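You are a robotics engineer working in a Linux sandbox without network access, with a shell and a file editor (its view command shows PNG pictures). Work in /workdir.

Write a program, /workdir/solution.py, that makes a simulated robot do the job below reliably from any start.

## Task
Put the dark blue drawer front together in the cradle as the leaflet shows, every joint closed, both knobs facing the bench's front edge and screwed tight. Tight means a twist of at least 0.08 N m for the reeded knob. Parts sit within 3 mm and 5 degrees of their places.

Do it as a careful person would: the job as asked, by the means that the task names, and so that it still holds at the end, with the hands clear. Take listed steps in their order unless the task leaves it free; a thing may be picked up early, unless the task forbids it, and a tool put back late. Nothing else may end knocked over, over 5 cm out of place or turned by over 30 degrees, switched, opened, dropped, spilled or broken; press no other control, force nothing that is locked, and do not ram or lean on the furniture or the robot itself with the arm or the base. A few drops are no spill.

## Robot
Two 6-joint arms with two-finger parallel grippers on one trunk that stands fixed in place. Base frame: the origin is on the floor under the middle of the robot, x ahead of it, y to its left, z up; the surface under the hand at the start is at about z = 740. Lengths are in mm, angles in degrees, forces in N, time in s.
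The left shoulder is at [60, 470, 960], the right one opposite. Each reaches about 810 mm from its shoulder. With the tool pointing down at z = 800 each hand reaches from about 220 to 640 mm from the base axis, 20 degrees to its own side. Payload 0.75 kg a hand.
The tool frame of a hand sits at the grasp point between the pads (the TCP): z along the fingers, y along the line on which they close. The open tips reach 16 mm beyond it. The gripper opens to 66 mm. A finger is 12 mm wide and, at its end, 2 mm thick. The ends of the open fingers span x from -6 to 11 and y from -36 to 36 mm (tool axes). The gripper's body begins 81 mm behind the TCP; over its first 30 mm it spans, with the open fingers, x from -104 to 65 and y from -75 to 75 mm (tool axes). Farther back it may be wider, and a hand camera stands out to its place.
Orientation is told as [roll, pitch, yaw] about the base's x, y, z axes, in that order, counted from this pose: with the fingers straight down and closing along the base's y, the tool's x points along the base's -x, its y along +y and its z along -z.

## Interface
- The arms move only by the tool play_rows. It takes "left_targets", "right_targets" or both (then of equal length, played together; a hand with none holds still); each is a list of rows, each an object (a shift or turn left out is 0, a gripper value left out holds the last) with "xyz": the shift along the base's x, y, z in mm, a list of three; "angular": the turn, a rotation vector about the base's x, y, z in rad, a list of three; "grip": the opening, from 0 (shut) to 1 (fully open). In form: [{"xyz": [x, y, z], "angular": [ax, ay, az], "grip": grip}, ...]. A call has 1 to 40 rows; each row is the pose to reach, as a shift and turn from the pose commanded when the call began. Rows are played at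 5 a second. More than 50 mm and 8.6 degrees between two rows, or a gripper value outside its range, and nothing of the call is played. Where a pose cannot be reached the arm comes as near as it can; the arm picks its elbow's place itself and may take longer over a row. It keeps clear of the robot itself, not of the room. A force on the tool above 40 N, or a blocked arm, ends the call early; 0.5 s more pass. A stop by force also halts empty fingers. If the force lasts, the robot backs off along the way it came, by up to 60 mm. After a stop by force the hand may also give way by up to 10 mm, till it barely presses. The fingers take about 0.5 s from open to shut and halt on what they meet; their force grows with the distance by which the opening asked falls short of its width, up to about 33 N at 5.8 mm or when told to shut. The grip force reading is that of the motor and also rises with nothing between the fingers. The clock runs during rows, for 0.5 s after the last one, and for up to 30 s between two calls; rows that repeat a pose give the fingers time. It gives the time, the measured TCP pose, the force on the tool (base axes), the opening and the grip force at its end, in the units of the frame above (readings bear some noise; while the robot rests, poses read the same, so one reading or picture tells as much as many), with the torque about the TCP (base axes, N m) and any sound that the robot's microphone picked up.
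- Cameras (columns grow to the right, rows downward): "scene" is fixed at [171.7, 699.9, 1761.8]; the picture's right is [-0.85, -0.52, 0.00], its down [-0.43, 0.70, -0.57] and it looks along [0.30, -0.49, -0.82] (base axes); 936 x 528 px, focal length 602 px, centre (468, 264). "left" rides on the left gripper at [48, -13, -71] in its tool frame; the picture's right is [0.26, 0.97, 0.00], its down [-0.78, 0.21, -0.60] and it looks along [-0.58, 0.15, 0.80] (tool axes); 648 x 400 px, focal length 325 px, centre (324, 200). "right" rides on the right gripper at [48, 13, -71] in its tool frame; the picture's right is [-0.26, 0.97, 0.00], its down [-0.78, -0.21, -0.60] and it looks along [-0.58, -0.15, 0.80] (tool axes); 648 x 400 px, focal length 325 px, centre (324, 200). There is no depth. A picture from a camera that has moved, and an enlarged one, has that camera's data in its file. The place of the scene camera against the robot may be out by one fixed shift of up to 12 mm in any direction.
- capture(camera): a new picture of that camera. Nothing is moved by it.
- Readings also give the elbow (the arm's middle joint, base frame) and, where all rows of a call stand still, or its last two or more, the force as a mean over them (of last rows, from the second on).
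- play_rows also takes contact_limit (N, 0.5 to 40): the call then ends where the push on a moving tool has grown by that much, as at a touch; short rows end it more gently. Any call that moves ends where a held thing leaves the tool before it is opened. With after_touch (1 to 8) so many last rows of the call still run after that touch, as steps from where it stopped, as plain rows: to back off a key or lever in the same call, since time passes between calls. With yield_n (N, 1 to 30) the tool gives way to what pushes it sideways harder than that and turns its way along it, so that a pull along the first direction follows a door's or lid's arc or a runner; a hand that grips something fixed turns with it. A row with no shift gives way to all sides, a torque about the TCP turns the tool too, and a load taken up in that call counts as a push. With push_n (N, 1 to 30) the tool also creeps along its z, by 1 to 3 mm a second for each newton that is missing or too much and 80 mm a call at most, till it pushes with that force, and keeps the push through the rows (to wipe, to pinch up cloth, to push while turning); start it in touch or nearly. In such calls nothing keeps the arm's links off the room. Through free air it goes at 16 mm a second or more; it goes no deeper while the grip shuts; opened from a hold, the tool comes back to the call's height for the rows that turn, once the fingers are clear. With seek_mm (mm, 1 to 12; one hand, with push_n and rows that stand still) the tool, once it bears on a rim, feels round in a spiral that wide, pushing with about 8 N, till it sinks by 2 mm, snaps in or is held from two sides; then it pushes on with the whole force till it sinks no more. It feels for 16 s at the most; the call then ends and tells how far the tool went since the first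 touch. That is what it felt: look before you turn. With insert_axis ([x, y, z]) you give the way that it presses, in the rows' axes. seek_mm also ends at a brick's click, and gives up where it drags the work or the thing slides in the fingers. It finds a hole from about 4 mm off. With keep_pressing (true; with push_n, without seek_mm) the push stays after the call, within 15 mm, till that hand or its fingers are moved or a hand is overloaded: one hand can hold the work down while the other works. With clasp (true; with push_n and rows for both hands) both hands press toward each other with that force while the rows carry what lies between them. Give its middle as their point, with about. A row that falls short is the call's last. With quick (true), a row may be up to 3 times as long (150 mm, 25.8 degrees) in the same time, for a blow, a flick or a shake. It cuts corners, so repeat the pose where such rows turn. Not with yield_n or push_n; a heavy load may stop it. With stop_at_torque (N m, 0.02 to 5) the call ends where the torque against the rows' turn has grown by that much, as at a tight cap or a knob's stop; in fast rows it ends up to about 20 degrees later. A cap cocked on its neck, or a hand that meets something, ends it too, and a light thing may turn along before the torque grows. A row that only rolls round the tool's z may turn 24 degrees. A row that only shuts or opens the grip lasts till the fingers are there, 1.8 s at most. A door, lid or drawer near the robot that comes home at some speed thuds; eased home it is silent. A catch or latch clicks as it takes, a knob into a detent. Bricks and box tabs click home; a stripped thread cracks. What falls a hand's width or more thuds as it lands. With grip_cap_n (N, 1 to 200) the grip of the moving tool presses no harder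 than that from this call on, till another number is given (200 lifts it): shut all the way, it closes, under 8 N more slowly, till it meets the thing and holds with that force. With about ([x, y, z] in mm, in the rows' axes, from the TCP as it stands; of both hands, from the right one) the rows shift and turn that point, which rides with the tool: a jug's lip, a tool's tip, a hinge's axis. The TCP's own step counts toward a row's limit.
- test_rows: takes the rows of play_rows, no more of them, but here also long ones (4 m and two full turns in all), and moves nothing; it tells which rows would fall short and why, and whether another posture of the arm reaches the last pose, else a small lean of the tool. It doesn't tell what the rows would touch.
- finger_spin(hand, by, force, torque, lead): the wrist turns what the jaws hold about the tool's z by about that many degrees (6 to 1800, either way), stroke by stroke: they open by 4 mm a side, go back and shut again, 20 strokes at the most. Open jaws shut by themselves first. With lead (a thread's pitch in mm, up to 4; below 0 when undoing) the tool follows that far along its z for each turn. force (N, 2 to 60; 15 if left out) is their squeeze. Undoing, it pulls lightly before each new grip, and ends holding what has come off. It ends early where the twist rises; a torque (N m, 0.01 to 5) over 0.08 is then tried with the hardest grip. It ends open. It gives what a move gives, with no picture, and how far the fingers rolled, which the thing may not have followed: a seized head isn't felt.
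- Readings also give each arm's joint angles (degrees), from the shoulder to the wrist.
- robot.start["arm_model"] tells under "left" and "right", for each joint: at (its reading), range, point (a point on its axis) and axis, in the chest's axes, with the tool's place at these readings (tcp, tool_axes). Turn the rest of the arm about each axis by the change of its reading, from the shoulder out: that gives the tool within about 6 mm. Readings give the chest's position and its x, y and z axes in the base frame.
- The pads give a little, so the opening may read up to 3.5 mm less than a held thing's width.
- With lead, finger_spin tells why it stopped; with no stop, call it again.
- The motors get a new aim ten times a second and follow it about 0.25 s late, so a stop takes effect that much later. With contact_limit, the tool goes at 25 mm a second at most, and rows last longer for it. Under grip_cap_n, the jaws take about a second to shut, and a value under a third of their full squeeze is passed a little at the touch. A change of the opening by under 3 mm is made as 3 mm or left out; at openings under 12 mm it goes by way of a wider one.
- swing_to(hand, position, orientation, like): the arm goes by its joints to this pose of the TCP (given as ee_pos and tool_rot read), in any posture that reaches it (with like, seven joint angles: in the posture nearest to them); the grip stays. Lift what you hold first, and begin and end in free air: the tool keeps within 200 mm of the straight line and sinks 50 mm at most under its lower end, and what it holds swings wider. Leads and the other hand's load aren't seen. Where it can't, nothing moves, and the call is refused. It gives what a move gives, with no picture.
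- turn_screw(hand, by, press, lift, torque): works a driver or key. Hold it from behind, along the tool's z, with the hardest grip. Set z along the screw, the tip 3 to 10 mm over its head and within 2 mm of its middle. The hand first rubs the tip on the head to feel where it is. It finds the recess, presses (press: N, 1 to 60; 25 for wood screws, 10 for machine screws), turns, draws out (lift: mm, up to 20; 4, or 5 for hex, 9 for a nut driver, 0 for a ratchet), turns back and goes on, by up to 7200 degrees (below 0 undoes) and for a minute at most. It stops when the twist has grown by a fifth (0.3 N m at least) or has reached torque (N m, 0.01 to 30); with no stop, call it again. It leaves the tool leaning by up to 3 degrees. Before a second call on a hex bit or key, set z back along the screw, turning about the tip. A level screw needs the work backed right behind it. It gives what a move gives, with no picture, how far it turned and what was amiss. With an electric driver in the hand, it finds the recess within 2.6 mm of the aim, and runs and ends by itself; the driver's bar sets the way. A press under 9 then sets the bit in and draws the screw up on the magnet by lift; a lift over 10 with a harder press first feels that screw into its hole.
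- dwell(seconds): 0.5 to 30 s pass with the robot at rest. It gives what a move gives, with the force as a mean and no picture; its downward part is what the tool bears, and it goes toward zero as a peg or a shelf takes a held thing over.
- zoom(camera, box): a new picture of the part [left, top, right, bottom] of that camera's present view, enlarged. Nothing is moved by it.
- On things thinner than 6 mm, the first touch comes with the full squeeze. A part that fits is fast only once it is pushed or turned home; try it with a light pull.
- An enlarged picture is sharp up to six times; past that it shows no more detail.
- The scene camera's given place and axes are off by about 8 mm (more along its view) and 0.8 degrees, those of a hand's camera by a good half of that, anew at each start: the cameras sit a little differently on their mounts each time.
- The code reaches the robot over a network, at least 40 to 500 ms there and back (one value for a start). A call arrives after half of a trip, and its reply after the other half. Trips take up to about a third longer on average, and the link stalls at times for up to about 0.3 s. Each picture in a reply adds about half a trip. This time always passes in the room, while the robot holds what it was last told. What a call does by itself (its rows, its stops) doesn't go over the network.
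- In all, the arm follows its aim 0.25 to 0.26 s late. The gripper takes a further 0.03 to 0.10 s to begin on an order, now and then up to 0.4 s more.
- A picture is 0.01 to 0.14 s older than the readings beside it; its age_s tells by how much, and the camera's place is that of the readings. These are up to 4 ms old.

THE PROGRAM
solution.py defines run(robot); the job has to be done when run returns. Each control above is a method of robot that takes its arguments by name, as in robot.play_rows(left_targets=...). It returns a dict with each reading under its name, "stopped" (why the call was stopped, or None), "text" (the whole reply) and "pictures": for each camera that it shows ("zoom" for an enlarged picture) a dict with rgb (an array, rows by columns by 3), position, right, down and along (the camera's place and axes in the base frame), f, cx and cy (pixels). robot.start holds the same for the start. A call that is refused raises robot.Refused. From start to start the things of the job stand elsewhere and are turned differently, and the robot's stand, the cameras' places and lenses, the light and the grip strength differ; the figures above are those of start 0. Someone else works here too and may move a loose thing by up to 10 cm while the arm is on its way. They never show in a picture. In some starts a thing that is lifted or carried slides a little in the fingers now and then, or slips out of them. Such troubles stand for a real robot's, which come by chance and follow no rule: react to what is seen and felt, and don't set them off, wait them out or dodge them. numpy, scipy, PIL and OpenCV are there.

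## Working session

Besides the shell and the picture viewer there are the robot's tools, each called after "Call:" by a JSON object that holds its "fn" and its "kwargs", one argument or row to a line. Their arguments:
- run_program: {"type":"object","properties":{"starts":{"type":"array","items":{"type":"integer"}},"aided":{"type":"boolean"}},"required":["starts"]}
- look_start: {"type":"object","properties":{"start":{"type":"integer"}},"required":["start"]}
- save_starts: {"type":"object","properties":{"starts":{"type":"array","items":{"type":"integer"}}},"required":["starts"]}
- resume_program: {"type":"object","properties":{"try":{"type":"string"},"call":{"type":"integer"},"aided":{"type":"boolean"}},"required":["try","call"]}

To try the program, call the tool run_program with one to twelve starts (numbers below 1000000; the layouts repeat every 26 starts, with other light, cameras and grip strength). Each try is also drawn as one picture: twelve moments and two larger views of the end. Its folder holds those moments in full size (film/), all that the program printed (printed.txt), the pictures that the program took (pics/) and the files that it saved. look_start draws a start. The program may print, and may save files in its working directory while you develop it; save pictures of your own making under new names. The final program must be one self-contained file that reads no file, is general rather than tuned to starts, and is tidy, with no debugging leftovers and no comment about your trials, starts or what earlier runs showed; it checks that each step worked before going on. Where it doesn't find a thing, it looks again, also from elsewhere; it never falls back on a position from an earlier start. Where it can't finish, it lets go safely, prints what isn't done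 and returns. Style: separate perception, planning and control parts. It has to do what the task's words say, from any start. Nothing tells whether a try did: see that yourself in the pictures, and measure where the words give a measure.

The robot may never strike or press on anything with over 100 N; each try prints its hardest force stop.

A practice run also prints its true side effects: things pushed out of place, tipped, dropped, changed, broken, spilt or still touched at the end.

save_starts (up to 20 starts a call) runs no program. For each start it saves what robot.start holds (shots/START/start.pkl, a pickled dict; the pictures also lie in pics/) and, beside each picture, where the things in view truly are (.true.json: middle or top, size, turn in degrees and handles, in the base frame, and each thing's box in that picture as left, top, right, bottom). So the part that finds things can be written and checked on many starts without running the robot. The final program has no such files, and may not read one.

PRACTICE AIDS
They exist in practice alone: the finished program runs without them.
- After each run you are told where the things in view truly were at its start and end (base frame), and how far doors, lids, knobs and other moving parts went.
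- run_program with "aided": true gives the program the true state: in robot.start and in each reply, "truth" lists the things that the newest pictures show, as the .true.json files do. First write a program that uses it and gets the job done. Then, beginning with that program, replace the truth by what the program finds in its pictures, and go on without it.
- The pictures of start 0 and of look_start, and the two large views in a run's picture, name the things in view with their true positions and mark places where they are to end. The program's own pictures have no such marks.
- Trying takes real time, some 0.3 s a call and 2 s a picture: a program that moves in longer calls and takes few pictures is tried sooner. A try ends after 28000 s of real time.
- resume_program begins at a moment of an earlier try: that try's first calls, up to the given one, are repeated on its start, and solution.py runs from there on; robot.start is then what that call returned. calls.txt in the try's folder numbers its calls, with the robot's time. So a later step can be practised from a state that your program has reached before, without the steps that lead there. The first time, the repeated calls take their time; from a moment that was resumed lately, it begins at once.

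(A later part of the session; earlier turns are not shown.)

```bash
cd /workdir; cat dev/a_geom.py dev/b_parts.py
```

```text
"""Puts a frame-and-panel drawer front together in its cradle and screws both knobs on.

The file has five parts: geometry, the models of things and robot, perception, planning and
control. Lengths are in mm and angles in radians; a pose is a 4 x 4 matrix.
"""
import os

os.environ.setdefault("OPENBLAS_NUM_THREADS", "1")

import functools
import itertools

import cv2
import numpy as np
from scipy.spatial import ConvexHull
from scipy.spatial.distance import cdist

cv2.setNumThreads(1)

# ======================================================================================
# Geometry
# ======================================================================================

DEG = np.pi / 180
EX, EY, EZ = np.eye(3)


def unit(v):
    v = np.asarray(v, float)
    return v / np.linalg.norm(v, axis=-1, keepdims=True)


def cross(a, b):
    a, b = np.asarray(a), np.asarray(b)
    i, j = [1, 2, 0], [2, 0, 1]
    return a[..., i] * b[..., j] - a[..., j] * b[..., i]


def rot_x(a):
    c, s = np.cos(a), np.sin(a)
    return np.array([[1, 0, 0], [0, c, -s], [0, s, c]])


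def rot_y(a):
    c, s = np.cos(a), np.sin(a)
    return np.array([[c, 0, s], [0, 1, 0], [-s, 0, c]])


def rot_z(a):
    c, s = np.cos(a), np.sin(a)
    return np.array([[c, -s, 0], [s, c, 0], [0, 0, 1]])


def rotation(vector):
    return cv2.Rodrigues(np.array(vector, float))[0]


def rotation_vector(R):
    if np.trace(R) < -0.9:
        return cv2.Rodrigues(np.array(R))[0].ravel()
    v = np.array([R[2, 1] - R[1, 2], R[0, 2] - R[2, 0], R[1, 0] - R[0, 1]]) / 2
    sine = np.linalg.norm(v)
    return v if sine < 1e-9 else v * np.arctan2(sine, (np.trace(R) - 1) / 2) / sine


def pose(R=None, p=(0, 0, 0)):
    T = np.eye(4)
    if R is not None:
        T[:3, :3] = R
    T[:3, 3] = p
    return T


def inverse(T):
    return pose(T[:3, :3].T, -T[:3, :3].T @ T[:3, 3])


def apply(T, points):
    return np.asarray(points) @ T[:3, :3].T + T[:3, 3]


def shifted(T, by):
    """The pose T, shifted along the axes that it is given in."""
    return pose(T[:3, :3], T[:3, 3] + by)


def axes_from(z, y):
    """The rotation with this z axis whose y axis is nearest to y."""
    z = unit(z)
    x = unit(cross(y, z))
    return np.array([x, cross(z, x), z]).T


def gap(A, B):
    """The distance and the angle between two poses."""
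    cosine = (np.trace(A[:3, :3].T @ B[:3, :3]) - 1) / 2
    return np.linalg.norm(A[:3, 3] - B[:3, 3]), np.arccos(np.clip(cosine, -1, 1))


def blend(A, B, t):
    turn = rotation(t * rotation_vector(B[:3, :3] @ A[:3, :3].T))
    return pose(turn @ A[:3, :3], A[:3, 3] + t * (B[:3, 3] - A[:3, 3]))


def twists(T):
    """Columns: the twists (turn, shift of the origin) of turning about and shifting along T's axes."""
    R, p = T[:3, :3], T[:3, 3]
    J = np.zeros((6, 6))
    J[:3, :3] = J[3:, 3:] = R
    J[3:, :3] = cross(p, R.T).T
    return J


class Solid:
    """A convex body: the hull of some points, with the material that it shows."""

    def __init__(self, points, material, creases=()):
        self.points, self.material = np.asarray(points, float), material
        hull = ConvexHull(self.points)
        _, first, face = np.unique(np.round(hull.equations, 5) + 0.0, axis=0, return_index=True,
                                   return_inverse=True)
        face = face.ravel()
        self.planes = hull.equations[first]
        self.edges = np.array([(*np.delete(corners, k), face[t], face[other])
                               for t, corners in enumerate(hull.simplices)
                               for k, other in enumerate(hull.neighbors[t]) if face[t] < face[other]])
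        self.creases = creases
        self.centre = (self.points.min(0) + self.points.max(0)) / 2
        self.radius = np.linalg.norm(self.points - self.centre, axis=1).max()


def box(size, centre=(0, 0, 0), material=None, bevel=0.0):
    """A box with bevelled edges; its creases run along the middles of the bevels."""
    half, centre = np.array(size) / 2, np.array(centre, float)
    signs = np.array(list(itertools.product((-1, 1), repeat=3)))
    if not bevel:
        return Solid(signs * half + centre, material)
    points = np.vstack([signs * (half - bevel * (1 - axis)) for axis in np.eye(3)]) + centre
    creases = []
    for (a, b, c), s, t in itertools.product(((EX, EY, EZ), (EY, EZ, EX), (EZ, EX, EY)), (-1, 1), (-1, 1)):
        middle = centre + (s * b + t * c) * (half - bevel / 2)
        reach = a * (half - bevel)
        creases.append((middle - reach, middle + reach, s * b, t * c))
    return Solid(points, material, creases)


def turned(profile, material, sides=24):
    """A body of revolution about z from (radius, height) pairs."""
    a = np.arange(sides) * 2 * np.pi / sides
    return Solid(np.vstack([np.c_[r * np.cos(a), r * np.sin(a), np.full(sides, z)] for r, z in profile]),
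                 material)


class Shape:
    """Solids that move together. The first `sharp` of them are exact enough to be measured by."""

    def __init__(self, solids, sharp=None):
        self.solids = solids
        self.points = np.vstack([s.points for s in solids])
        rows = []
        for k, s in enumerate(solids[:sharp]):
            for i, j, a, b in s.edges:
                rows.append(np.r_[s.points[i], s.points[j], s.planes[a, :3], s.planes[b, :3], k, 0])
            rows += [np.r_[np.concatenate(crease), k, 1] for crease in s.creases]
        rows = np.array(rows).reshape(-1, 14)
        self.starts, self.ends, self.normal_a, self.normal_b = np.split(rows[:, :12], 4, axis=1)
        self.owner, self.is_crease = rows[:, 12].astype(int), rows[:, 13] > 0
        self.glossy = solids[0].material == PAINT


# ======================================================================================
# Models: the robot
# ======================================================================================

SIDE = {"left": -1, "right": 1}
UPPER_ARM, ELBOW_OFFSET, FOREARM, HAND_LENGTH = 305.85, 11.23 * DEG, 300.0, 199.7
JOINT_LOW = np.array([-175, -104, 2, -175, -105, -175]) * DEG
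JOINT_HIGH = np.array([175, 70, 178, 175, 126, 175]) * DEG
TOOL_DOWN = np.diag([-1.0, 1.0, -1.0])
FULL_OPENING = 66.0


def other(hand):
    return "left" if hand == "right" else "right"


def shoulder(hand):
    return np.array([60.0, -470.0 * SIDE[hand], 960.0])


class Posture:
    """An arm at the joint angles q: its elbow, wrist, tool pose and joint axes."""

    def __init__(self, hand, q):
        s = SIDE[hand]
        heading = rot_z(s * q[0])
        upper = heading @ rot_y(q[1] + ELBOW_OFFSET)
        fore = heading @ rot_y(q[1] + q[2])
        rolled = fore @ rot_z(s * q[3])
        tool = rolled @ rot_y(q[4]) @ rot_z(s * q[5])
        self.hand, self.q, self.shoulder = hand, q, shoulder(hand)
        self.elbow = self.shoulder + UPPER_ARM * upper[:, 2]
        self.wrist = self.elbow + FOREARM * fore[:, 2]
        self.tool = pose(tool, self.wrist + HAND_LENGTH * tool[:, 2])
        self.upper_frame, self.fore_frame = pose(upper, self.shoulder), pose(rolled, self.elbow)
        self.axes = np.array([s * EZ, heading[:, 1], heading[:, 1], s * fore[:, 2], rolled[:, 1], s * tool[:, 2]])
        self.pivots = np.array([self.shoulder, self.shoulder, self.elbow, self.wrist, self.wrist, self.wrist])

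    def twists(self):
        return np.hstack([self.axes, cross(self.pivots, self.axes)]).T

    def weight_torques(self, load=0.0, load_at=(0, 0, 0)):
        """What the arm's weight and a load (kg, at a point in tool axes) ask of each joint, in N m."""
        masses = ((0.8, (self.shoulder + self.elbow) / 2, 2),
                  (0.75, 0.45 * self.elbow + 0.55 * self.wrist, 3),
                  (0.75, apply(self.tool, (-8, 0, -120)), 6),
                  (load, apply(self.tool, load_at), 6))
        torques = np.zeros(6)
        for mass, centre, joints in masses:
            torques[:joints] -= 9.81e-3 * mass * cross(self.axes, centre - self.pivots)[:joints, 2]
        return torques


def joint_angles(hand, tool):
    """The joint angles for a tool pose, elbow up and wrist unflipped; None if it is too far."""
    s = SIDE[hand]
    w = tool[:3, 3] - HAND_LENGTH * tool[:3, 2] - shoulder(hand)
    d = np.sqrt(w @ w)
    if not 60 < d < UPPER_ARM + FOREARM - 0.01:
        return None
    heading = np.arctan2(w[1], w[0])
    lift = (np.arctan2(np.hypot(w[0], w[1]), w[2]) - ELBOW_OFFSET
            - np.arccos((UPPER_ARM ** 2 + d * d - FOREARM ** 2) / (2 * UPPER_ARM * d)))
    bend = np.arccos((d * d - UPPER_ARM ** 2 - FOREARM ** 2) / (2 * UPPER_ARM * FOREARM)) + ELBOW_OFFSET
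    M = (rot_z(heading) @ rot_y(lift + bend)).T @ tool[:3, :3]
    return np.array([s * heading, lift, bend, s * np.arctan2(M[1, 2], M[0, 2]),
                     np.arccos(min(1.0, max(-1.0, M[2, 2]))), s * np.arctan2(M[2, 1], -M[2, 0])])


def tool_reading(reply, hand):
    roll, pitch, yaw = np.array(reply[hand + "_tool_rot"]) * DEG
    return pose(rot_z(yaw) @ rot_y(pitch) @ rot_x(roll) @ TOOL_DOWN, reply[hand + "_ee_pos"])


def camera_reading(picture):
    return pose(axes_from(picture["along"], picture["down"]), picture["position"])


def nominal_mount(hand):
    """Where the hand's camera should sit in tool axes."""
    s = SIDE[hand]
    return pose(axes_from((-0.5761, -0.1529 * s, 0.803), (-0.7761, -0.206 * s, -0.596)), (47.8, 13.0 * s, -71.0))


# ======================================================================================
# Models: what things look like
# ======================================================================================

PAINT, WOOD, PLY, BENCH, BRASS, STEEL, ROBOT, GREEN, UNKNOWN = range(9)


def contrast_table():
    """Weights of the change in brightness, warmth and green on passing from one material to another."""
    table = np.zeros((9, 9, 3))
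    pairs = {(PAINT, BENCH): (0.9, 0.4, 0), (PAINT, PLY): (0.8, 0.5, 0), (PAINT, WOOD): (0.6, 0.7, 0),
             (PAINT, BRASS): (0.1, 1.2, 0), (PAINT, STEEL): (1.0, 0.3, 0), (PAINT, GREEN): (0.6, 0.4, 1.5),
             (WOOD, BENCH): (0, -2.0, 0), (WOOD, PLY): (0.4, -1.8, 0), (PLY, BENCH): (0, -3.0, 0),
             (BRASS, BENCH): (0.4, -1.2, 0), (BRASS, PLY): (0.6, -1.2, 0), (STEEL, PLY): (0.8, 1.2, 0),
             (ROBOT, BENCH): (1.0, 0, 0), (ROBOT, PLY): (1.0, 0.2, 0), (ROBOT, WOOD): (0.8, 0.5, 0),
             (ROBOT, BRASS): (0.2, 1.0, 0), (ROBOT, UNKNOWN): (1.0, 0, 0),
             (GREEN, BENCH): (0.5, 0.3, -1.8)}
    for (a, b), weights in pairs.items():
        table[a, b], table[b, a] = weights, -np.array(weights)
    return table


CONTRAST = contrast_table()


# ======================================================================================
# Models: the parts. Their axes are those of the finished front: x to its back, y to the left, z up.
# ======================================================================================

BENCH_Z, BENCH_FRONT = 740.0, 270.0
PLATE, RAIL_HEIGHT, UPRIGHT_HEIGHT, TENON = 12.0, 45.0, 100.0, 20.0
STILE_Y, PANEL_Y, STUD, THREAD = 157.5, 78.75, 12.0, 5.0
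HALF_TURN_X, HALF_TURN_Y, HALF_TURN_Z = (pose(np.diag(2 * axis - 1)) for axis in np.eye(3))


class Kind:
    """A kind of thing: its shape, its mass in kg and the turns that leave it the same."""

    def __init__(self, name, solids, mass=0.0, symmetries=(), sharp=None):
        self.name, self.shape, self.mass = name, Shape(solids, sharp), mass
        self.symmetries = [np.eye(4), *symmetries]
        self.blocks = [(s.centre, np.ptp(s.points, axis=0) / 2) for s in solids]
        self.probes = np.vstack([surface_points(*block) for block in self.blocks])


def surface_points(centre, half, spacing=24):
    """Points all over a box."""
    ticks = [np.linspace(-h, h, int(2 * h / spacing) + 2) for h in half]
    grid = np.array(list(itertools.product(*ticks)))
    return centre + grid[(np.abs(grid) >= half - 1e-9).any(1)]


def upright(name, low, high, symmetries):
    """A stile or muntin whose tenons reach from y = low to high. A stile's groove is on its +y side."""
    tenons = [box((7.8, high - low, TENON + 4), (0, (low + high) / 2, s * 58), WOOD, 1.2) for s in (-1, 1)]
    return Kind(name, [box((20, 45, UPRIGHT_HEIGHT), material=PAINT, bevel=1.2)] + tenons, 0.055, symmetries)


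def along_x(solid):
    """A solid made round z, laid so that its top points to the front."""
    return Solid(solid.points @ rot_y(-np.pi / 2).T, solid.material)


def cradle_solids():
    solids = [box((80, 410, PLATE), (0, 0, PLATE / 2), PLY, 1.8)]
    for s in (-1, 1):
        solids.append(box((60.5, 19.6, 26), (0, s * 190.4, 21), WOOD, 1.8))
        solids += [box((20, 70, 26), (t * 20.5, s * 125, 21), WOOD, 1.8) for t in (-1, 1)]
    return solids


RAIL = Kind("rail", [box((20, 360, RAIL_HEIGHT), material=PAINT, bevel=1.2)], 0.17, [HALF_TURN_Z])
STILE = upright("stile", -15.5, 12.5, [HALF_TURN_Y])
MUNTIN = upright("muntin", -12.5, 12.5, [HALF_TURN_X, HALF_TURN_Y, HALF_TURN_Z])
PANEL = Kind("panel", [box((8, 130, 118), material=PAINT, bevel=1.1),
                       along_x(turned([(2.5, 4), (2.5, 4 + STUD)], STEEL, 12))], 0.075, [HALF_TURN_X])
KNOB = Kind("knob", [along_x(turned(profile, BRASS)) for profile in
                     ([(6.5, 14.5), (13.5, 16), (15.2, 19), (15.2, 25), (12, 28.8)],
                      [(11, 0), (11, 3), (6.5, 5)], [(6.5, 5), (6.5, 14.5)])],
            0.04, [pose(rot_x(turn * DEG)) for turn in range(30, 360, 30)])
CRADLE = Kind("cradle", cradle_solids())
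BENCH_TOP = Shape([box((700, 1900, 30), (BENCH_FRONT + 365, 0, BENCH_Z - 15), BENCH),
                   box((15, 1900, 30), (BENCH_FRONT + 7.5, 0, BENCH_Z - 15), GREEN)], 0)


# ======================================================================================
# Models: the robot's body
# ======================================================================================


def finger_shape(side):
    """A finger in tool axes, shut. Only its blade is exact."""
    def section(back, thickness):
        return [(x, side * y, 16 - back) for x in (-1.5 - 0.35 * back, 8.5 + 0.211 * back)
                for y in (0.095 * back, thickness)]

    blade = section(0, 1.26) + section(44.1, 19.43) + section(64, 25.36)
    bulge = [(16.8 + 10.65 * np.cos(a), side * y, -50.1 + 10.65 * np.sin(a))
             for a in np.arange(-90, 60, 20) * DEG for y in (6.3 - np.sin(a), 25.1)]
    bulge += [(x, side * y, -35.7) for x in (0, 19) for y in (4.9, 22.1)] + [(0, side * 25.1, -60.8)]
    return Shape([Solid(blade, ROBOT), Solid(bulge, ROBOT), box((40, 35, 28), (0, side * 24.5, -67), ROBOT)], 1)


def finger_probes(side):
    """Points on the outline of a finger."""
    return np.array([(x, side * y, 16 - back) for back in (0, 8, 18, 30, 44, 58, 70)
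                     for x in (-1.5 - 0.37 * back, 3.5, 8.5 + (0.22 if back < 50 else 0.3) * back)
                     for y in (0.095 * back, min(2 + 0.41 * back, 30))])


def hand_spheres(hand):
    """Rows of centre (tool axes) and radius that cover a hand behind its fingers."""
    y = 13 * SIDE[hand]
    return np.array([(0, k * 27, -88, 24) for k in range(-2, 3)]
                    + [(0, 0, z, 42) for z in (-125, -160, -200)]
                    + [(-84, 0, -110, 29), (-52, 0, -120, 24), (54, y, -79, 15), (34, y, -88, 11)], float)


FINGERS = {side: finger_shape(side) for side in (-1, 1)}
FINGER_PROBES = {side: finger_probes(side) for side in (-1, 1)}
HAND_SPHERES = {hand: hand_spheres(hand) for hand in SIDE}
HAND_BODY = Shape([box((46, 156, 30), (0, 0, -93), ROBOT), box((76, 96, 140), (0, 0, -165), ROBOT),
                   box((84, 52, 62), (-72, 0, -113), ROBOT), box((46, 50, 18), (44, 0, -89), ROBOT)], 0)
FOREARM_BODY = Shape([box((90, 104, 400), (0, 0, 130), ROBOT)], 0)
UPPER_ARM_BODY = Shape([box((110, 100, 400), (-30, 0, 140), ROBOT)], 0)
PLATFORM = (np.array([-80, 0, 415.0]), np.array([255, 700, 415.0]))
ROBOT_BASE = Shape([box(2 * PLATFORM[1], PLATFORM[0], ROBOT)]
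                   + [box((170, 170, 180), shoulder(hand) - 50 * EZ, ROBOT) for hand in SIDE], 0)
```

```bash
cd /workdir; cat dev/c_edges.py dev/d_belief.py
```

```text
# ======================================================================================
# Perception: pictures, and the edges that a model should show in them
# ======================================================================================


class Picture:
    """A picture as two channels, brightness and warmth (red less blue), in units of the bench's brightness."""

    def __init__(self, raw, balance=None):
        rgb = raw["rgb"].astype(np.float32)
        sparse = rgb[::4, ::4].reshape(-1, 3)
        level = sparse.mean(1)
        if balance is None:
            light = sparse[(level >= np.percentile(level, 75)) & (sparse.max(1) < 252)]
            balance = np.median(light / light.mean(1, keepdims=True), axis=0) if len(light) else np.ones(3)
        self.balance = balance
        mix = np.array([[1 / 3, 1 / 3, 1 / 3], [1, 0, -1], [-0.5, 1, -0.5]]) / balance
        mix /= max(np.percentile(level, 90), 110)
        self.channels = cv2.GaussianBlur(cv2.transform(rgb, mix.astype(np.float32)), (0, 0), 0.7)
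        self.f, self.centre = raw["f"], np.array([raw["cx"], raw["cy"]]) - 0.5
        self.size = np.array(rgb.shape[1::-1])

    def pixels(self, camera, points):
        """Where points appear for a camera pose, and their depths."""
        local = (np.asarray(points) - camera[:3, 3]) @ camera[:3, :3]
        return self.f * local[..., :2] / np.maximum(local[..., 2:], 1e-3) + self.centre, local[..., 2]

    def rays(self, camera, pixels):
        """The lines of sight through pixels, scaled to a depth of 1."""
        flat = (pixels - self.centre) / self.f
        return np.concatenate([flat, np.ones_like(flat[..., :1])], axis=-1) @ camera[:3, :3].T

    def shows(self, pixels, margin=0):
        return np.all((pixels >= margin) & (pixels <= self.size - 1 - margin), axis=-1)

    def read(self, pixels):
        return cv2.remap(self.channels, pixels.astype(np.float32), None, cv2.INTER_LINEAR,
                         borderMode=cv2.BORDER_REPLICATE)


def first_hits(eye, rays, placed):
    """For rays from the eye: the depth, body number, solid number and material of what each meets first."""
    depth = np.full(len(rays), np.inf)
    body, part, material = np.full((3, len(rays)), -1)
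    directions = unit(rays)
    for b, (T, shape) in enumerate(placed):
        origin = (eye - T[:3, 3]) @ T[:3, :3]
        local = None
        for k, solid in enumerate(shape.solids):
            to_centre = T[:3, :3] @ (solid.centre - origin)
            beyond = to_centre @ to_centre - solid.radius ** 2
            near = np.flatnonzero(directions @ to_centre > (np.sqrt(beyond) if beyond > 0 else -np.inf))
            if not len(near):
                continue
            if local is None:
                local = rays @ T[:3, :3]
            slope = solid.planes[:, :3] @ local[near].T
            slope[slope == 0] = 1e-12
            t = -(solid.planes[:, :3] @ origin + solid.planes[:, 3])[:, None] / slope
            enter = np.where(slope < 0, t, -np.inf).max(0)
            hit = (enter < np.where(slope > 0, t, np.inf).min(0)) & (enter > 0) & (enter < depth[near])
            near = near[hit]
            depth[near], body[near], part[near], material[near] = enter[hit], b, k, solid.material
    return depth, body, part, material


class Edges:
    """Points on the visible edges of some bodies in one picture, and what the picture shows across them."""

    CANDIDATES = 3

    def __init__(self, picture, camera, placed, wanted, spacing):
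        self.picture = picture
        rows = np.vstack([np.zeros((0, 12))] + [self._sample(camera, *placed[b], b, spacing) for b in wanted])
        self.local, points, tangents = rows[:, 0:3], rows[:, 3:6], rows[:, 6:9]
        self.body, solid, crease = rows[:, 9].astype(int), rows[:, 10].astype(int), rows[:, 11] > 0
        self.pixels, self.depth = picture.pixels(camera, points)
        along = unit(picture.pixels(camera, points + 0.1 * tangents)[0] - self.pixels)
        self.normal = np.c_[along[:, 1], -along[:, 0]]
        keep = self._classify(camera, placed, points, solid, crease)
        for name in ("local", "body", "pixels", "depth", "normal", "weights", "blur", "firm", "sure"):
            setattr(self, name, getattr(self, name)[keep])

    def _sample(self, camera, T, shape, number, spacing):
        """Rows of local point, point, tangent, body, solid and crease flag, evenly spaced in the picture."""
        picture = self.picture
        relative = inverse(camera) @ T
        sight = unit(inverse(relative)[:3, 3] - (shape.starts + shape.ends) / 2)
        a, b = (sight * shape.normal_a).sum(1), (sight * shape.normal_b).sum(1)
        shown = np.where((a > b)[:, None], shape.normal_a, shape.normal_b)
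        mirroring = (np.abs(shown).max(1) > 0.999) & (np.maximum(a, b) < 0.17) & (np.maximum(a, b) > 0.03) & shape.glossy
        chosen = np.flatnonzero(np.where(shape.is_crease, np.minimum(a, b) > 0.08, (a * b < 0) & ~mirroring))
        flip = np.sign((cross(shape.normal_a + shape.normal_b, shape.ends - shape.starts) * -sight).sum(1))[chosen]
        start, end = shape.starts[chosen], shape.ends[chosen]
        p, q = apply(relative, start), apply(relative, end)
        low, high = -picture.centre / picture.f, (picture.size - 1 - picture.centre) / picture.f
        walls = np.array([[1, 0, -low[0]], [0, 1, -low[1]], [-1, 0, high[0]], [0, -1, high[1]]])
        dp, dq = p @ walls.T, q @ walls.T
        crossing = dp / np.where(dp == dq, 1e-12, dp - dq)
        t0, t1 = np.where(dp < 0, crossing, 0).max(1), np.where(dq < 0, crossing, 1).min(1)
        inside = (t0 < t1) & ~((dp < 0) & (dq < 0)).any(1)
        p, q = p + t0[:, None] * (q - p), p + t1[:, None] * (q - p)
        zp, zq = np.maximum(p[:, 2], 1e-3), np.maximum(q[:, 2], 1e-3)
        length = picture.f * np.linalg.norm(p[:, :2] / zp[:, None] - q[:, :2] / zq[:, None], axis=1)
        count = np.where(inside, length / spacing + (chosen * 0.618) % 1, 0).astype(int)
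        edge = np.repeat(np.arange(len(count)), count)
        s = (np.arange(len(edge)) - np.repeat(np.cumsum(count) - count, count) + 0.5) / count[edge]
        s = s * zp[edge] / (s * zp[edge] + (1 - s) * zq[edge])
        span = (end - start)[edge]
        local = start[edge] + (t0[edge] + s * (t1 - t0)[edge])[:, None] * span
        tangents = unit(span) @ T[:3, :3].T * np.where(flip[edge] < 0, -1, 1)[:, None]
        return np.c_[local, apply(T, local), tangents, np.full(len(edge), number),
                     shape.owner[chosen][edge], shape.is_crease[chosen][edge]]

    def _classify(self, camera, placed, points, solid, crease):
        """Finds what lies on both sides of each point, and from that the change of colour to expect."""
        n = len(points)
        side = np.vstack([self.pixels - 1.5 * self.normal, self.pixels + 3.0 * self.normal])
        depth, body, part, material = first_hits(camera[:3, 3], self.picture.rays(camera, side), placed)
        own = (body == np.tile(self.body, 2)) & (part == np.tile(solid, 2))
        inner, outer, behind = material[:n], material[n:], depth[n:] - self.depth
        slack = 2 + 8 * self.depth / self.picture.f
        keep = own[:n] & self.picture.shows(self.pixels, 3) & np.where(crease, own[n:], behind > -slack)
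        keep &= crease | (inner != outer) | (behind > 5)
        self.weights = CONTRAST[inner, outer]
        self.firm = self.weights.any(1)
        keep &= self.firm | np.isin(inner, (PAINT, WOOD))
        self.blur = np.where(crease, 0.5, np.where(self.firm, 0.08, 0.3))
        self.blur[(behind < slack) & ~crease] = 0.4
        self.sure = self.firm & ~((outer == WOOD) & (behind < 45))
        return keep

    def strength(self, change):
        """How well changes of colour (one row of them for each point) agree with the expected ones."""
        expected = (change * self.weights[:, None]).sum(-1)
        return np.where(self.firm[:, None], expected, 1.2 * np.hypot(change[..., 0], change[..., 1]))

    def search(self, reach, spacing):
        """Finds the clearest few edges within reach (pixels) along each point's normal."""
        steps = np.arange(-reach - 2, reach + 3)
        line = self.pixels[:, None] + steps[:, None] * self.normal[:, None]
        along = (self.normal[:, ::-1] * (1, -1))[:, None] * min(spacing / 4, 2.0)
        profile = sum(self.picture.read(line + k * along) for k in (-1, 0, 1)) / 3
        response = self.strength(profile[:, 2:] - profile[:, :-2])
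        before, here, after = response[:, :-2], response[:, 1:-1], response[:, 2:]
        peak = (here >= before) & (here > after) & (here > 0.035) & self.picture.shows(line[:, 2:-2], 1)
        score = np.where(peak, here, 0)
        best = np.argsort(-score, axis=1)[:, :self.CANDIDATES]
        fraction = 0.5 * (after - before) / np.maximum(2 * here - before - after, 1e-6)
        self.offsets = np.take_along_axis(steps[2:-2] + np.clip(fraction, -0.5, 0.5), best, 1)
        score = np.take_along_axis(score, best, 1)
        self.scores = np.minimum(score / 0.12, 1) * score / np.maximum(score[:, :1], 1e-6)

    def linearise(self, camera, poses):
        """Each point's shift in the picture since it was sampled, and the twist rates of both its coordinates."""
        points = np.zeros_like(self.local)
        for b in np.unique(self.body):
            points[self.body == b] = apply(poses[b], self.local[self.body == b])
        pixels, depth = self.picture.pixels(camera, points)
        flat = (pixels - self.picture.centre) / self.picture.f
        rate = (camera[:3, :2].T - flat[:, :, None] * camera[:3, 2]) * (self.picture.f / depth)[:, None, None]
        return pixels - self.pixels, np.concatenate([cross(points[:, None], rate), rate], axis=-1)

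    def misfit(self, shift, tolerance):
        """The way from each point to its likeliest edge, in pixels, and how far that edge is trusted."""
        ways = self.offsets - (shift * self.normal).sum(1)[:, None]
        trust = self.scores / (1 + (ways / tolerance[:, None]) ** 2) ** 2
        best = trust.argmax(1)[:, None]
        return np.take_along_axis(ways, best, 1)[:, 0], np.take_along_axis(trust, best, 1)[:, 0]


# ======================================================================================
# Perception: the joint estimate of all poses and of the robot's own errors
# ======================================================================================


def as_root(sigma):
    """A root of a covariance, from standard deviations or as it is given."""
    return np.diag(sigma) if np.ndim(sigma) == 1 else sigma


def spread(turn, shift, axes=np.eye(3)):
    """A root of a pose's covariance, from its deviations (degrees and mm) about and along some axes."""
    root = np.zeros((6, 6))
    root[:3, :3], root[3:, 3:] = axes * np.multiply(turn, DEG), axes * shift
    return root


class Belief:
    """Named values (poses or vectors) with one covariance. A pose varies by a turn and shift in its own axes."""

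    def __init__(self):
        self.values, self.slots, self.cov = {}, {}, np.zeros((0, 0))

    def put(self, name, value, sigma):
        """Sets a value that owes nothing to the others."""
        self.drop(name)
        root = as_root(sigma)
        n, size = len(self.cov), len(root)
        self.values[name], self.slots[name] = value, slice(n, n + size)
        self.cov = np.pad(self.cov, (0, size))
        self.cov[n:, n:] = root @ root.T

    def drop(self, name):
        if name in self.slots:
            gone = self.slots.pop(name)
            size = gone.stop - gone.start
            del self.values[name]
            self.cov = np.delete(np.delete(self.cov, gone, 0), gone, 1)
            self.slots = {key: slice(s.start - size, s.stop - size) if s.start > gone.start else s
                          for key, s in self.slots.items()}

    def loosen(self, name, sigma):
        root = as_root(sigma)
        self.cov[self.slots[name], self.slots[name]] += root @ root.T

    def turn(self, name, by):
        """Gives a pose other axes of its own."""
        slot, change = self.slots[name], twists(inverse(by))
        self.values[name] = self.values[name] @ by
        self.cov[slot, :] = change @ self.cov[slot, :]
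        self.cov[:, slot] = self.cov[:, slot] @ change.T

    def fade(self, name, keep, sigma):
        """Keeps only a share of what is known of a vector that is otherwise as uncertain as sigma."""
        slot = self.slots[name]
        self.values[name] = keep * self.values[name]
        self.cov[slot, :] *= keep[:, None]
        self.cov[:, slot] *= keep
        self.loosen(name, sigma * np.sqrt(1 - keep ** 2))

    def varied(self, step):
        values = {}
        for name, value in self.values.items():
            part = step[self.slots[name]]
            values[name] = value + part if value.ndim == 1 else value @ pose(rotation(part[:3]), part[3:])
        return values

    def state(self):
        return dict(self.values), dict(self.slots), self.cov.copy()

    def restore(self, state):
        self.values, self.slots, self.cov = dict(state[0]), dict(state[1]), state[2].copy()

    def locate(self, frame, values=None, known=None):
        """A frame's pose, and its twist for a change of each of the belief's numbers."""
        known = {} if known is None else known
        if frame not in known:
            if frame is None:
                known[frame] = np.eye(4), np.zeros((6, len(self.cov)))
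            else:
                values = values or self.values
                known[frame] = frame.place(values, self.slots, *self.locate(frame.parent, values, known))
        return known[frame]

    def pose(self, frame):
        return self.locate(frame)[0]

    def relative(self, frame, against):
        """A frame's pose in another, and the rates of its turn about and shift along its own axes."""
        (T, J), (base, base_rates) = self.locate(frame), self.locate(against)
        return inverse(base) @ T, np.linalg.solve(twists(T), J - base_rates)

    def doubt(self, frame, against=None):
        """The covariance of a frame's pose in another."""
        rates = self.relative(frame, against)[1]
        return rates @ self.cov @ rates.T

    def observe(self, frame, against, measured, sigma):
        """Takes in a measurement of a frame's pose in another."""
        T, rates = self.relative(frame, against)
        error = inverse(T) @ measured
        gain = self.cov @ rates.T @ np.linalg.inv(rates @ self.cov @ rates.T + as_root(sigma) @ as_root(sigma).T)
        self.values = self.varied(gain @ np.r_[rotation_vector(error[:3, :3]), error[:3, 3]])
        self.cov = self.cov - gain @ rates @ self.cov
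        self.cov = (self.cov + self.cov.T) / 2


class Frame:
    """A frame that stands in its parent (None: the base) at a pose of the belief."""

    def __init__(self, name, parent=None):
        self.name, self.parent = name, parent

    def place(self, values, slots, T, J):
        T, J = T @ values[self.name], J.copy()
        J[:, slots[self.name]] += twists(T)
        return T, J


class Fixed:
    """A frame at a known pose in its parent."""

    def __init__(self, T, parent=None):
        self.T, self.parent = T, parent

    def place(self, values, slots, T, J):
        return T @ self.T, J


class ToolFrame:
    """The true tool frame of an arm at some joint readings.

    The arm's errors are offsets and give of the joints and a shift of the shoulder; `play` names
    the small errors of the joints that change with every move.
    """

    ERRORS = np.r_[np.array([0.9, 0.5, 0.5, 2.6, 0.8, 1.4]) * DEG, np.array([0.05, 0.12, 0.5, 0.4]) * DEG, 3, 3, 3]
    PLAY = np.array([0.06, 0.06, 0.08, 0.14, 0.08, 0.14]) * DEG
    parent = None

    def __init__(self, hand, play, q, torques):
        self.hand, self.play, self.q, self.torques = hand, play, q, torques

    def slack(self, values, torques):
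        """How far the joints truly are from their readings."""
        errors = values[self.hand]
        return errors[:6] + np.r_[0, errors[6:10], 0] * torques + values[self.play]

    def place(self, values, slots, T, J):
        posture = Posture(self.hand, self.q + self.slack(values, self.torques))
        rates, J = posture.twists(), J.copy()
        J[:, slots[self.hand]] = np.c_[rates, (rates * self.torques)[:, 1:5], np.eye(6)[:, 3:]]
        J[:, slots[self.play]] = rates
        return shifted(posture.tool, values[self.hand][10:]), J


class View:
    """A picture with its camera's frame and the (frame, shape) pairs of all that may show in it."""

    def __init__(self, picture, camera, bodies):
        self.picture, self.camera, self.bodies = picture, camera, bodies

    def with_bodies(self, bodies):
        return View(self.picture, self.camera, self.bodies + bodies)


class Fit:
    """Moves the belief till the edges of the wanted frames lie on the edges in the views."""

    INDEPENDENT_POINTS = 30

    def __init__(self, belief, views, wanted, spacing=9):
        self.belief, self.views, self.wanted, self.spacing = belief, views, wanted, spacing
        self.prior = np.linalg.inv(belief.cov)
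        self.root = np.linalg.cholesky(belief.cov)
        self.step = np.zeros(len(belief.cov))
        self.information = self.prior
        self.counts = {frame: np.zeros(2) for frame in wanted}

    def run(self, sweep=True):
        self._sample()
        if sweep and self._sweep():
            self._sample()
        for reach, tolerances in ((8, (4.0, 2.5, 1.5)), (4, (1.2, 0.8, 0.7))):
            if reach == 4:
                self._sample()
            for edges in self.edges:
                edges.search(reach, self.spacing)
            for tolerance in tolerances:
                self._descend(tolerance)
        return self

    def support(self, frame):
        """The share of a frame's expected strong edge points that were found in place, and their number."""
        found, expected = self.counts[frame]
        return found / max(expected, 1), expected

    def surprise(self):
        return np.sqrt(self.step @ self.prior @ self.step)

    def accept(self):
        self.belief.values = self.belief.varied(self.step)
        cov = np.linalg.inv(self.information)
        self.belief.cov = (cov + cov.T) / 2

    def _placed(self):
        values, known = self.belief.varied(self.step), {}
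        return lambda frame: self.belief.locate(frame, values, known)

    def _sample(self):
        locate = self._placed()
        self.seen, self.edges = [], []
        for view in self.views:
            wanted = [b for b, (frame, _) in enumerate(view.bodies) if frame in self.wanted]
            placed = [(locate(frame)[0], shape) for frame, shape in view.bodies]
            edges = Edges(view.picture, locate(view.camera)[0], placed, wanted, self.spacing)
            if len(edges.body):
                self.seen.append(view)
                self.edges.append(edges)

    def _linearise(self, view, edges, locate):
        numbers = np.unique(edges.body)
        camera, camera_rate = locate(view.camera)
        shift, rates = edges.linearise(camera, {b: locate(view.bodies[b][0])[0] for b in numbers})
        return shift, rates, {b: locate(view.bodies[b][0])[1] - camera_rate for b in numbers}

    def _sweep(self):
        """Tries a grid along the belief's three most telling doubts; True if that moved the estimate."""
        locate, movers = self._placed(), []
        for view, edges in zip(self.seen, self.edges):
            _, rates, relative = self._linearise(view, edges, locate)
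            mover = np.zeros((len(rates), 2, len(self.step)))
            for b, J in relative.items():
                mover[edges.body == b] = rates[edges.body == b] @ (J @ self.root)
            movers.append(mover)
        if not movers:
            return False
        across = np.vstack([np.einsum("nc,nck->nk", e.normal, m) for e, m in zip(self.edges, movers)])
        _, sizes, modes = np.linalg.svd(across, full_matrices=False)
        sizes = sizes[:3] / np.sqrt(len(across))
        if sizes[0] < 2:
            return False
        pitch = max(1.5, (np.prod(np.maximum(6 * sizes, 2)) / 2500) ** (1 / len(sizes)))
        ticks = [np.arange(-int(3 * s / pitch), int(3 * s / pitch) + 1) * pitch / max(s, 1e-6) for s in sizes]
        grid = np.array(list(itertools.product(*ticks)))
        grid = grid[(grid ** 2).sum(1) < 10]
        score, count = np.zeros(len(grid)), 0
        for edges, mover in zip(self.edges, movers):
            places = edges.pixels[:, None] + np.einsum("nck,gk->ngc", mover @ modes[:len(sizes)].T, grid)
            half = edges.normal[:, None] * (0.8 + pitch * 0.8)
            change = edges.picture.read(places + half) - edges.picture.read(places - half)
            score += np.clip(edges.strength(change), 0, np.where(edges.firm, 0.3, 0.1)[:, None]).sum(0)
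            count += len(places)
        best = np.argmax(score / count - 0.002 * (grid ** 2).sum(1))
        self.step = self.step + self.root @ (grid[best] @ modes[:len(sizes)])
        return True

    def _descend(self, tolerance):
        locate = self._placed()
        information, pull = self.prior.copy(), -self.prior @ self.step
        self.counts = {frame: np.zeros(2) for frame in self.wanted}
        for view, edges in zip(self.seen, self.edges):
            shift, rates, relative = self._linearise(view, edges, locate)
            rows = np.einsum("nc,nck->nk", edges.normal, rates)
            noise = np.hypot(0.4, edges.blur * edges.picture.f / edges.depth)
            ways, trust = edges.misfit(shift, np.hypot(tolerance, 2 * noise))
            weight = trust / noise ** 2
            for b, J in relative.items():
                own = edges.body == b
                weighted = rows[own].T * weight[own] * min(1, self.INDEPENDENT_POINTS / own.sum())
                information += J.T @ (weighted @ rows[own]) @ J
                pull += J.T @ (weighted @ ways[own])
                self.counts[view.bodies[b][0]] += (trust[own & edges.sure] > 0.2).sum(), (own & edges.sure).sum()
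        self.information = information
        self.step = self.step + np.linalg.solve(information, pull)
```

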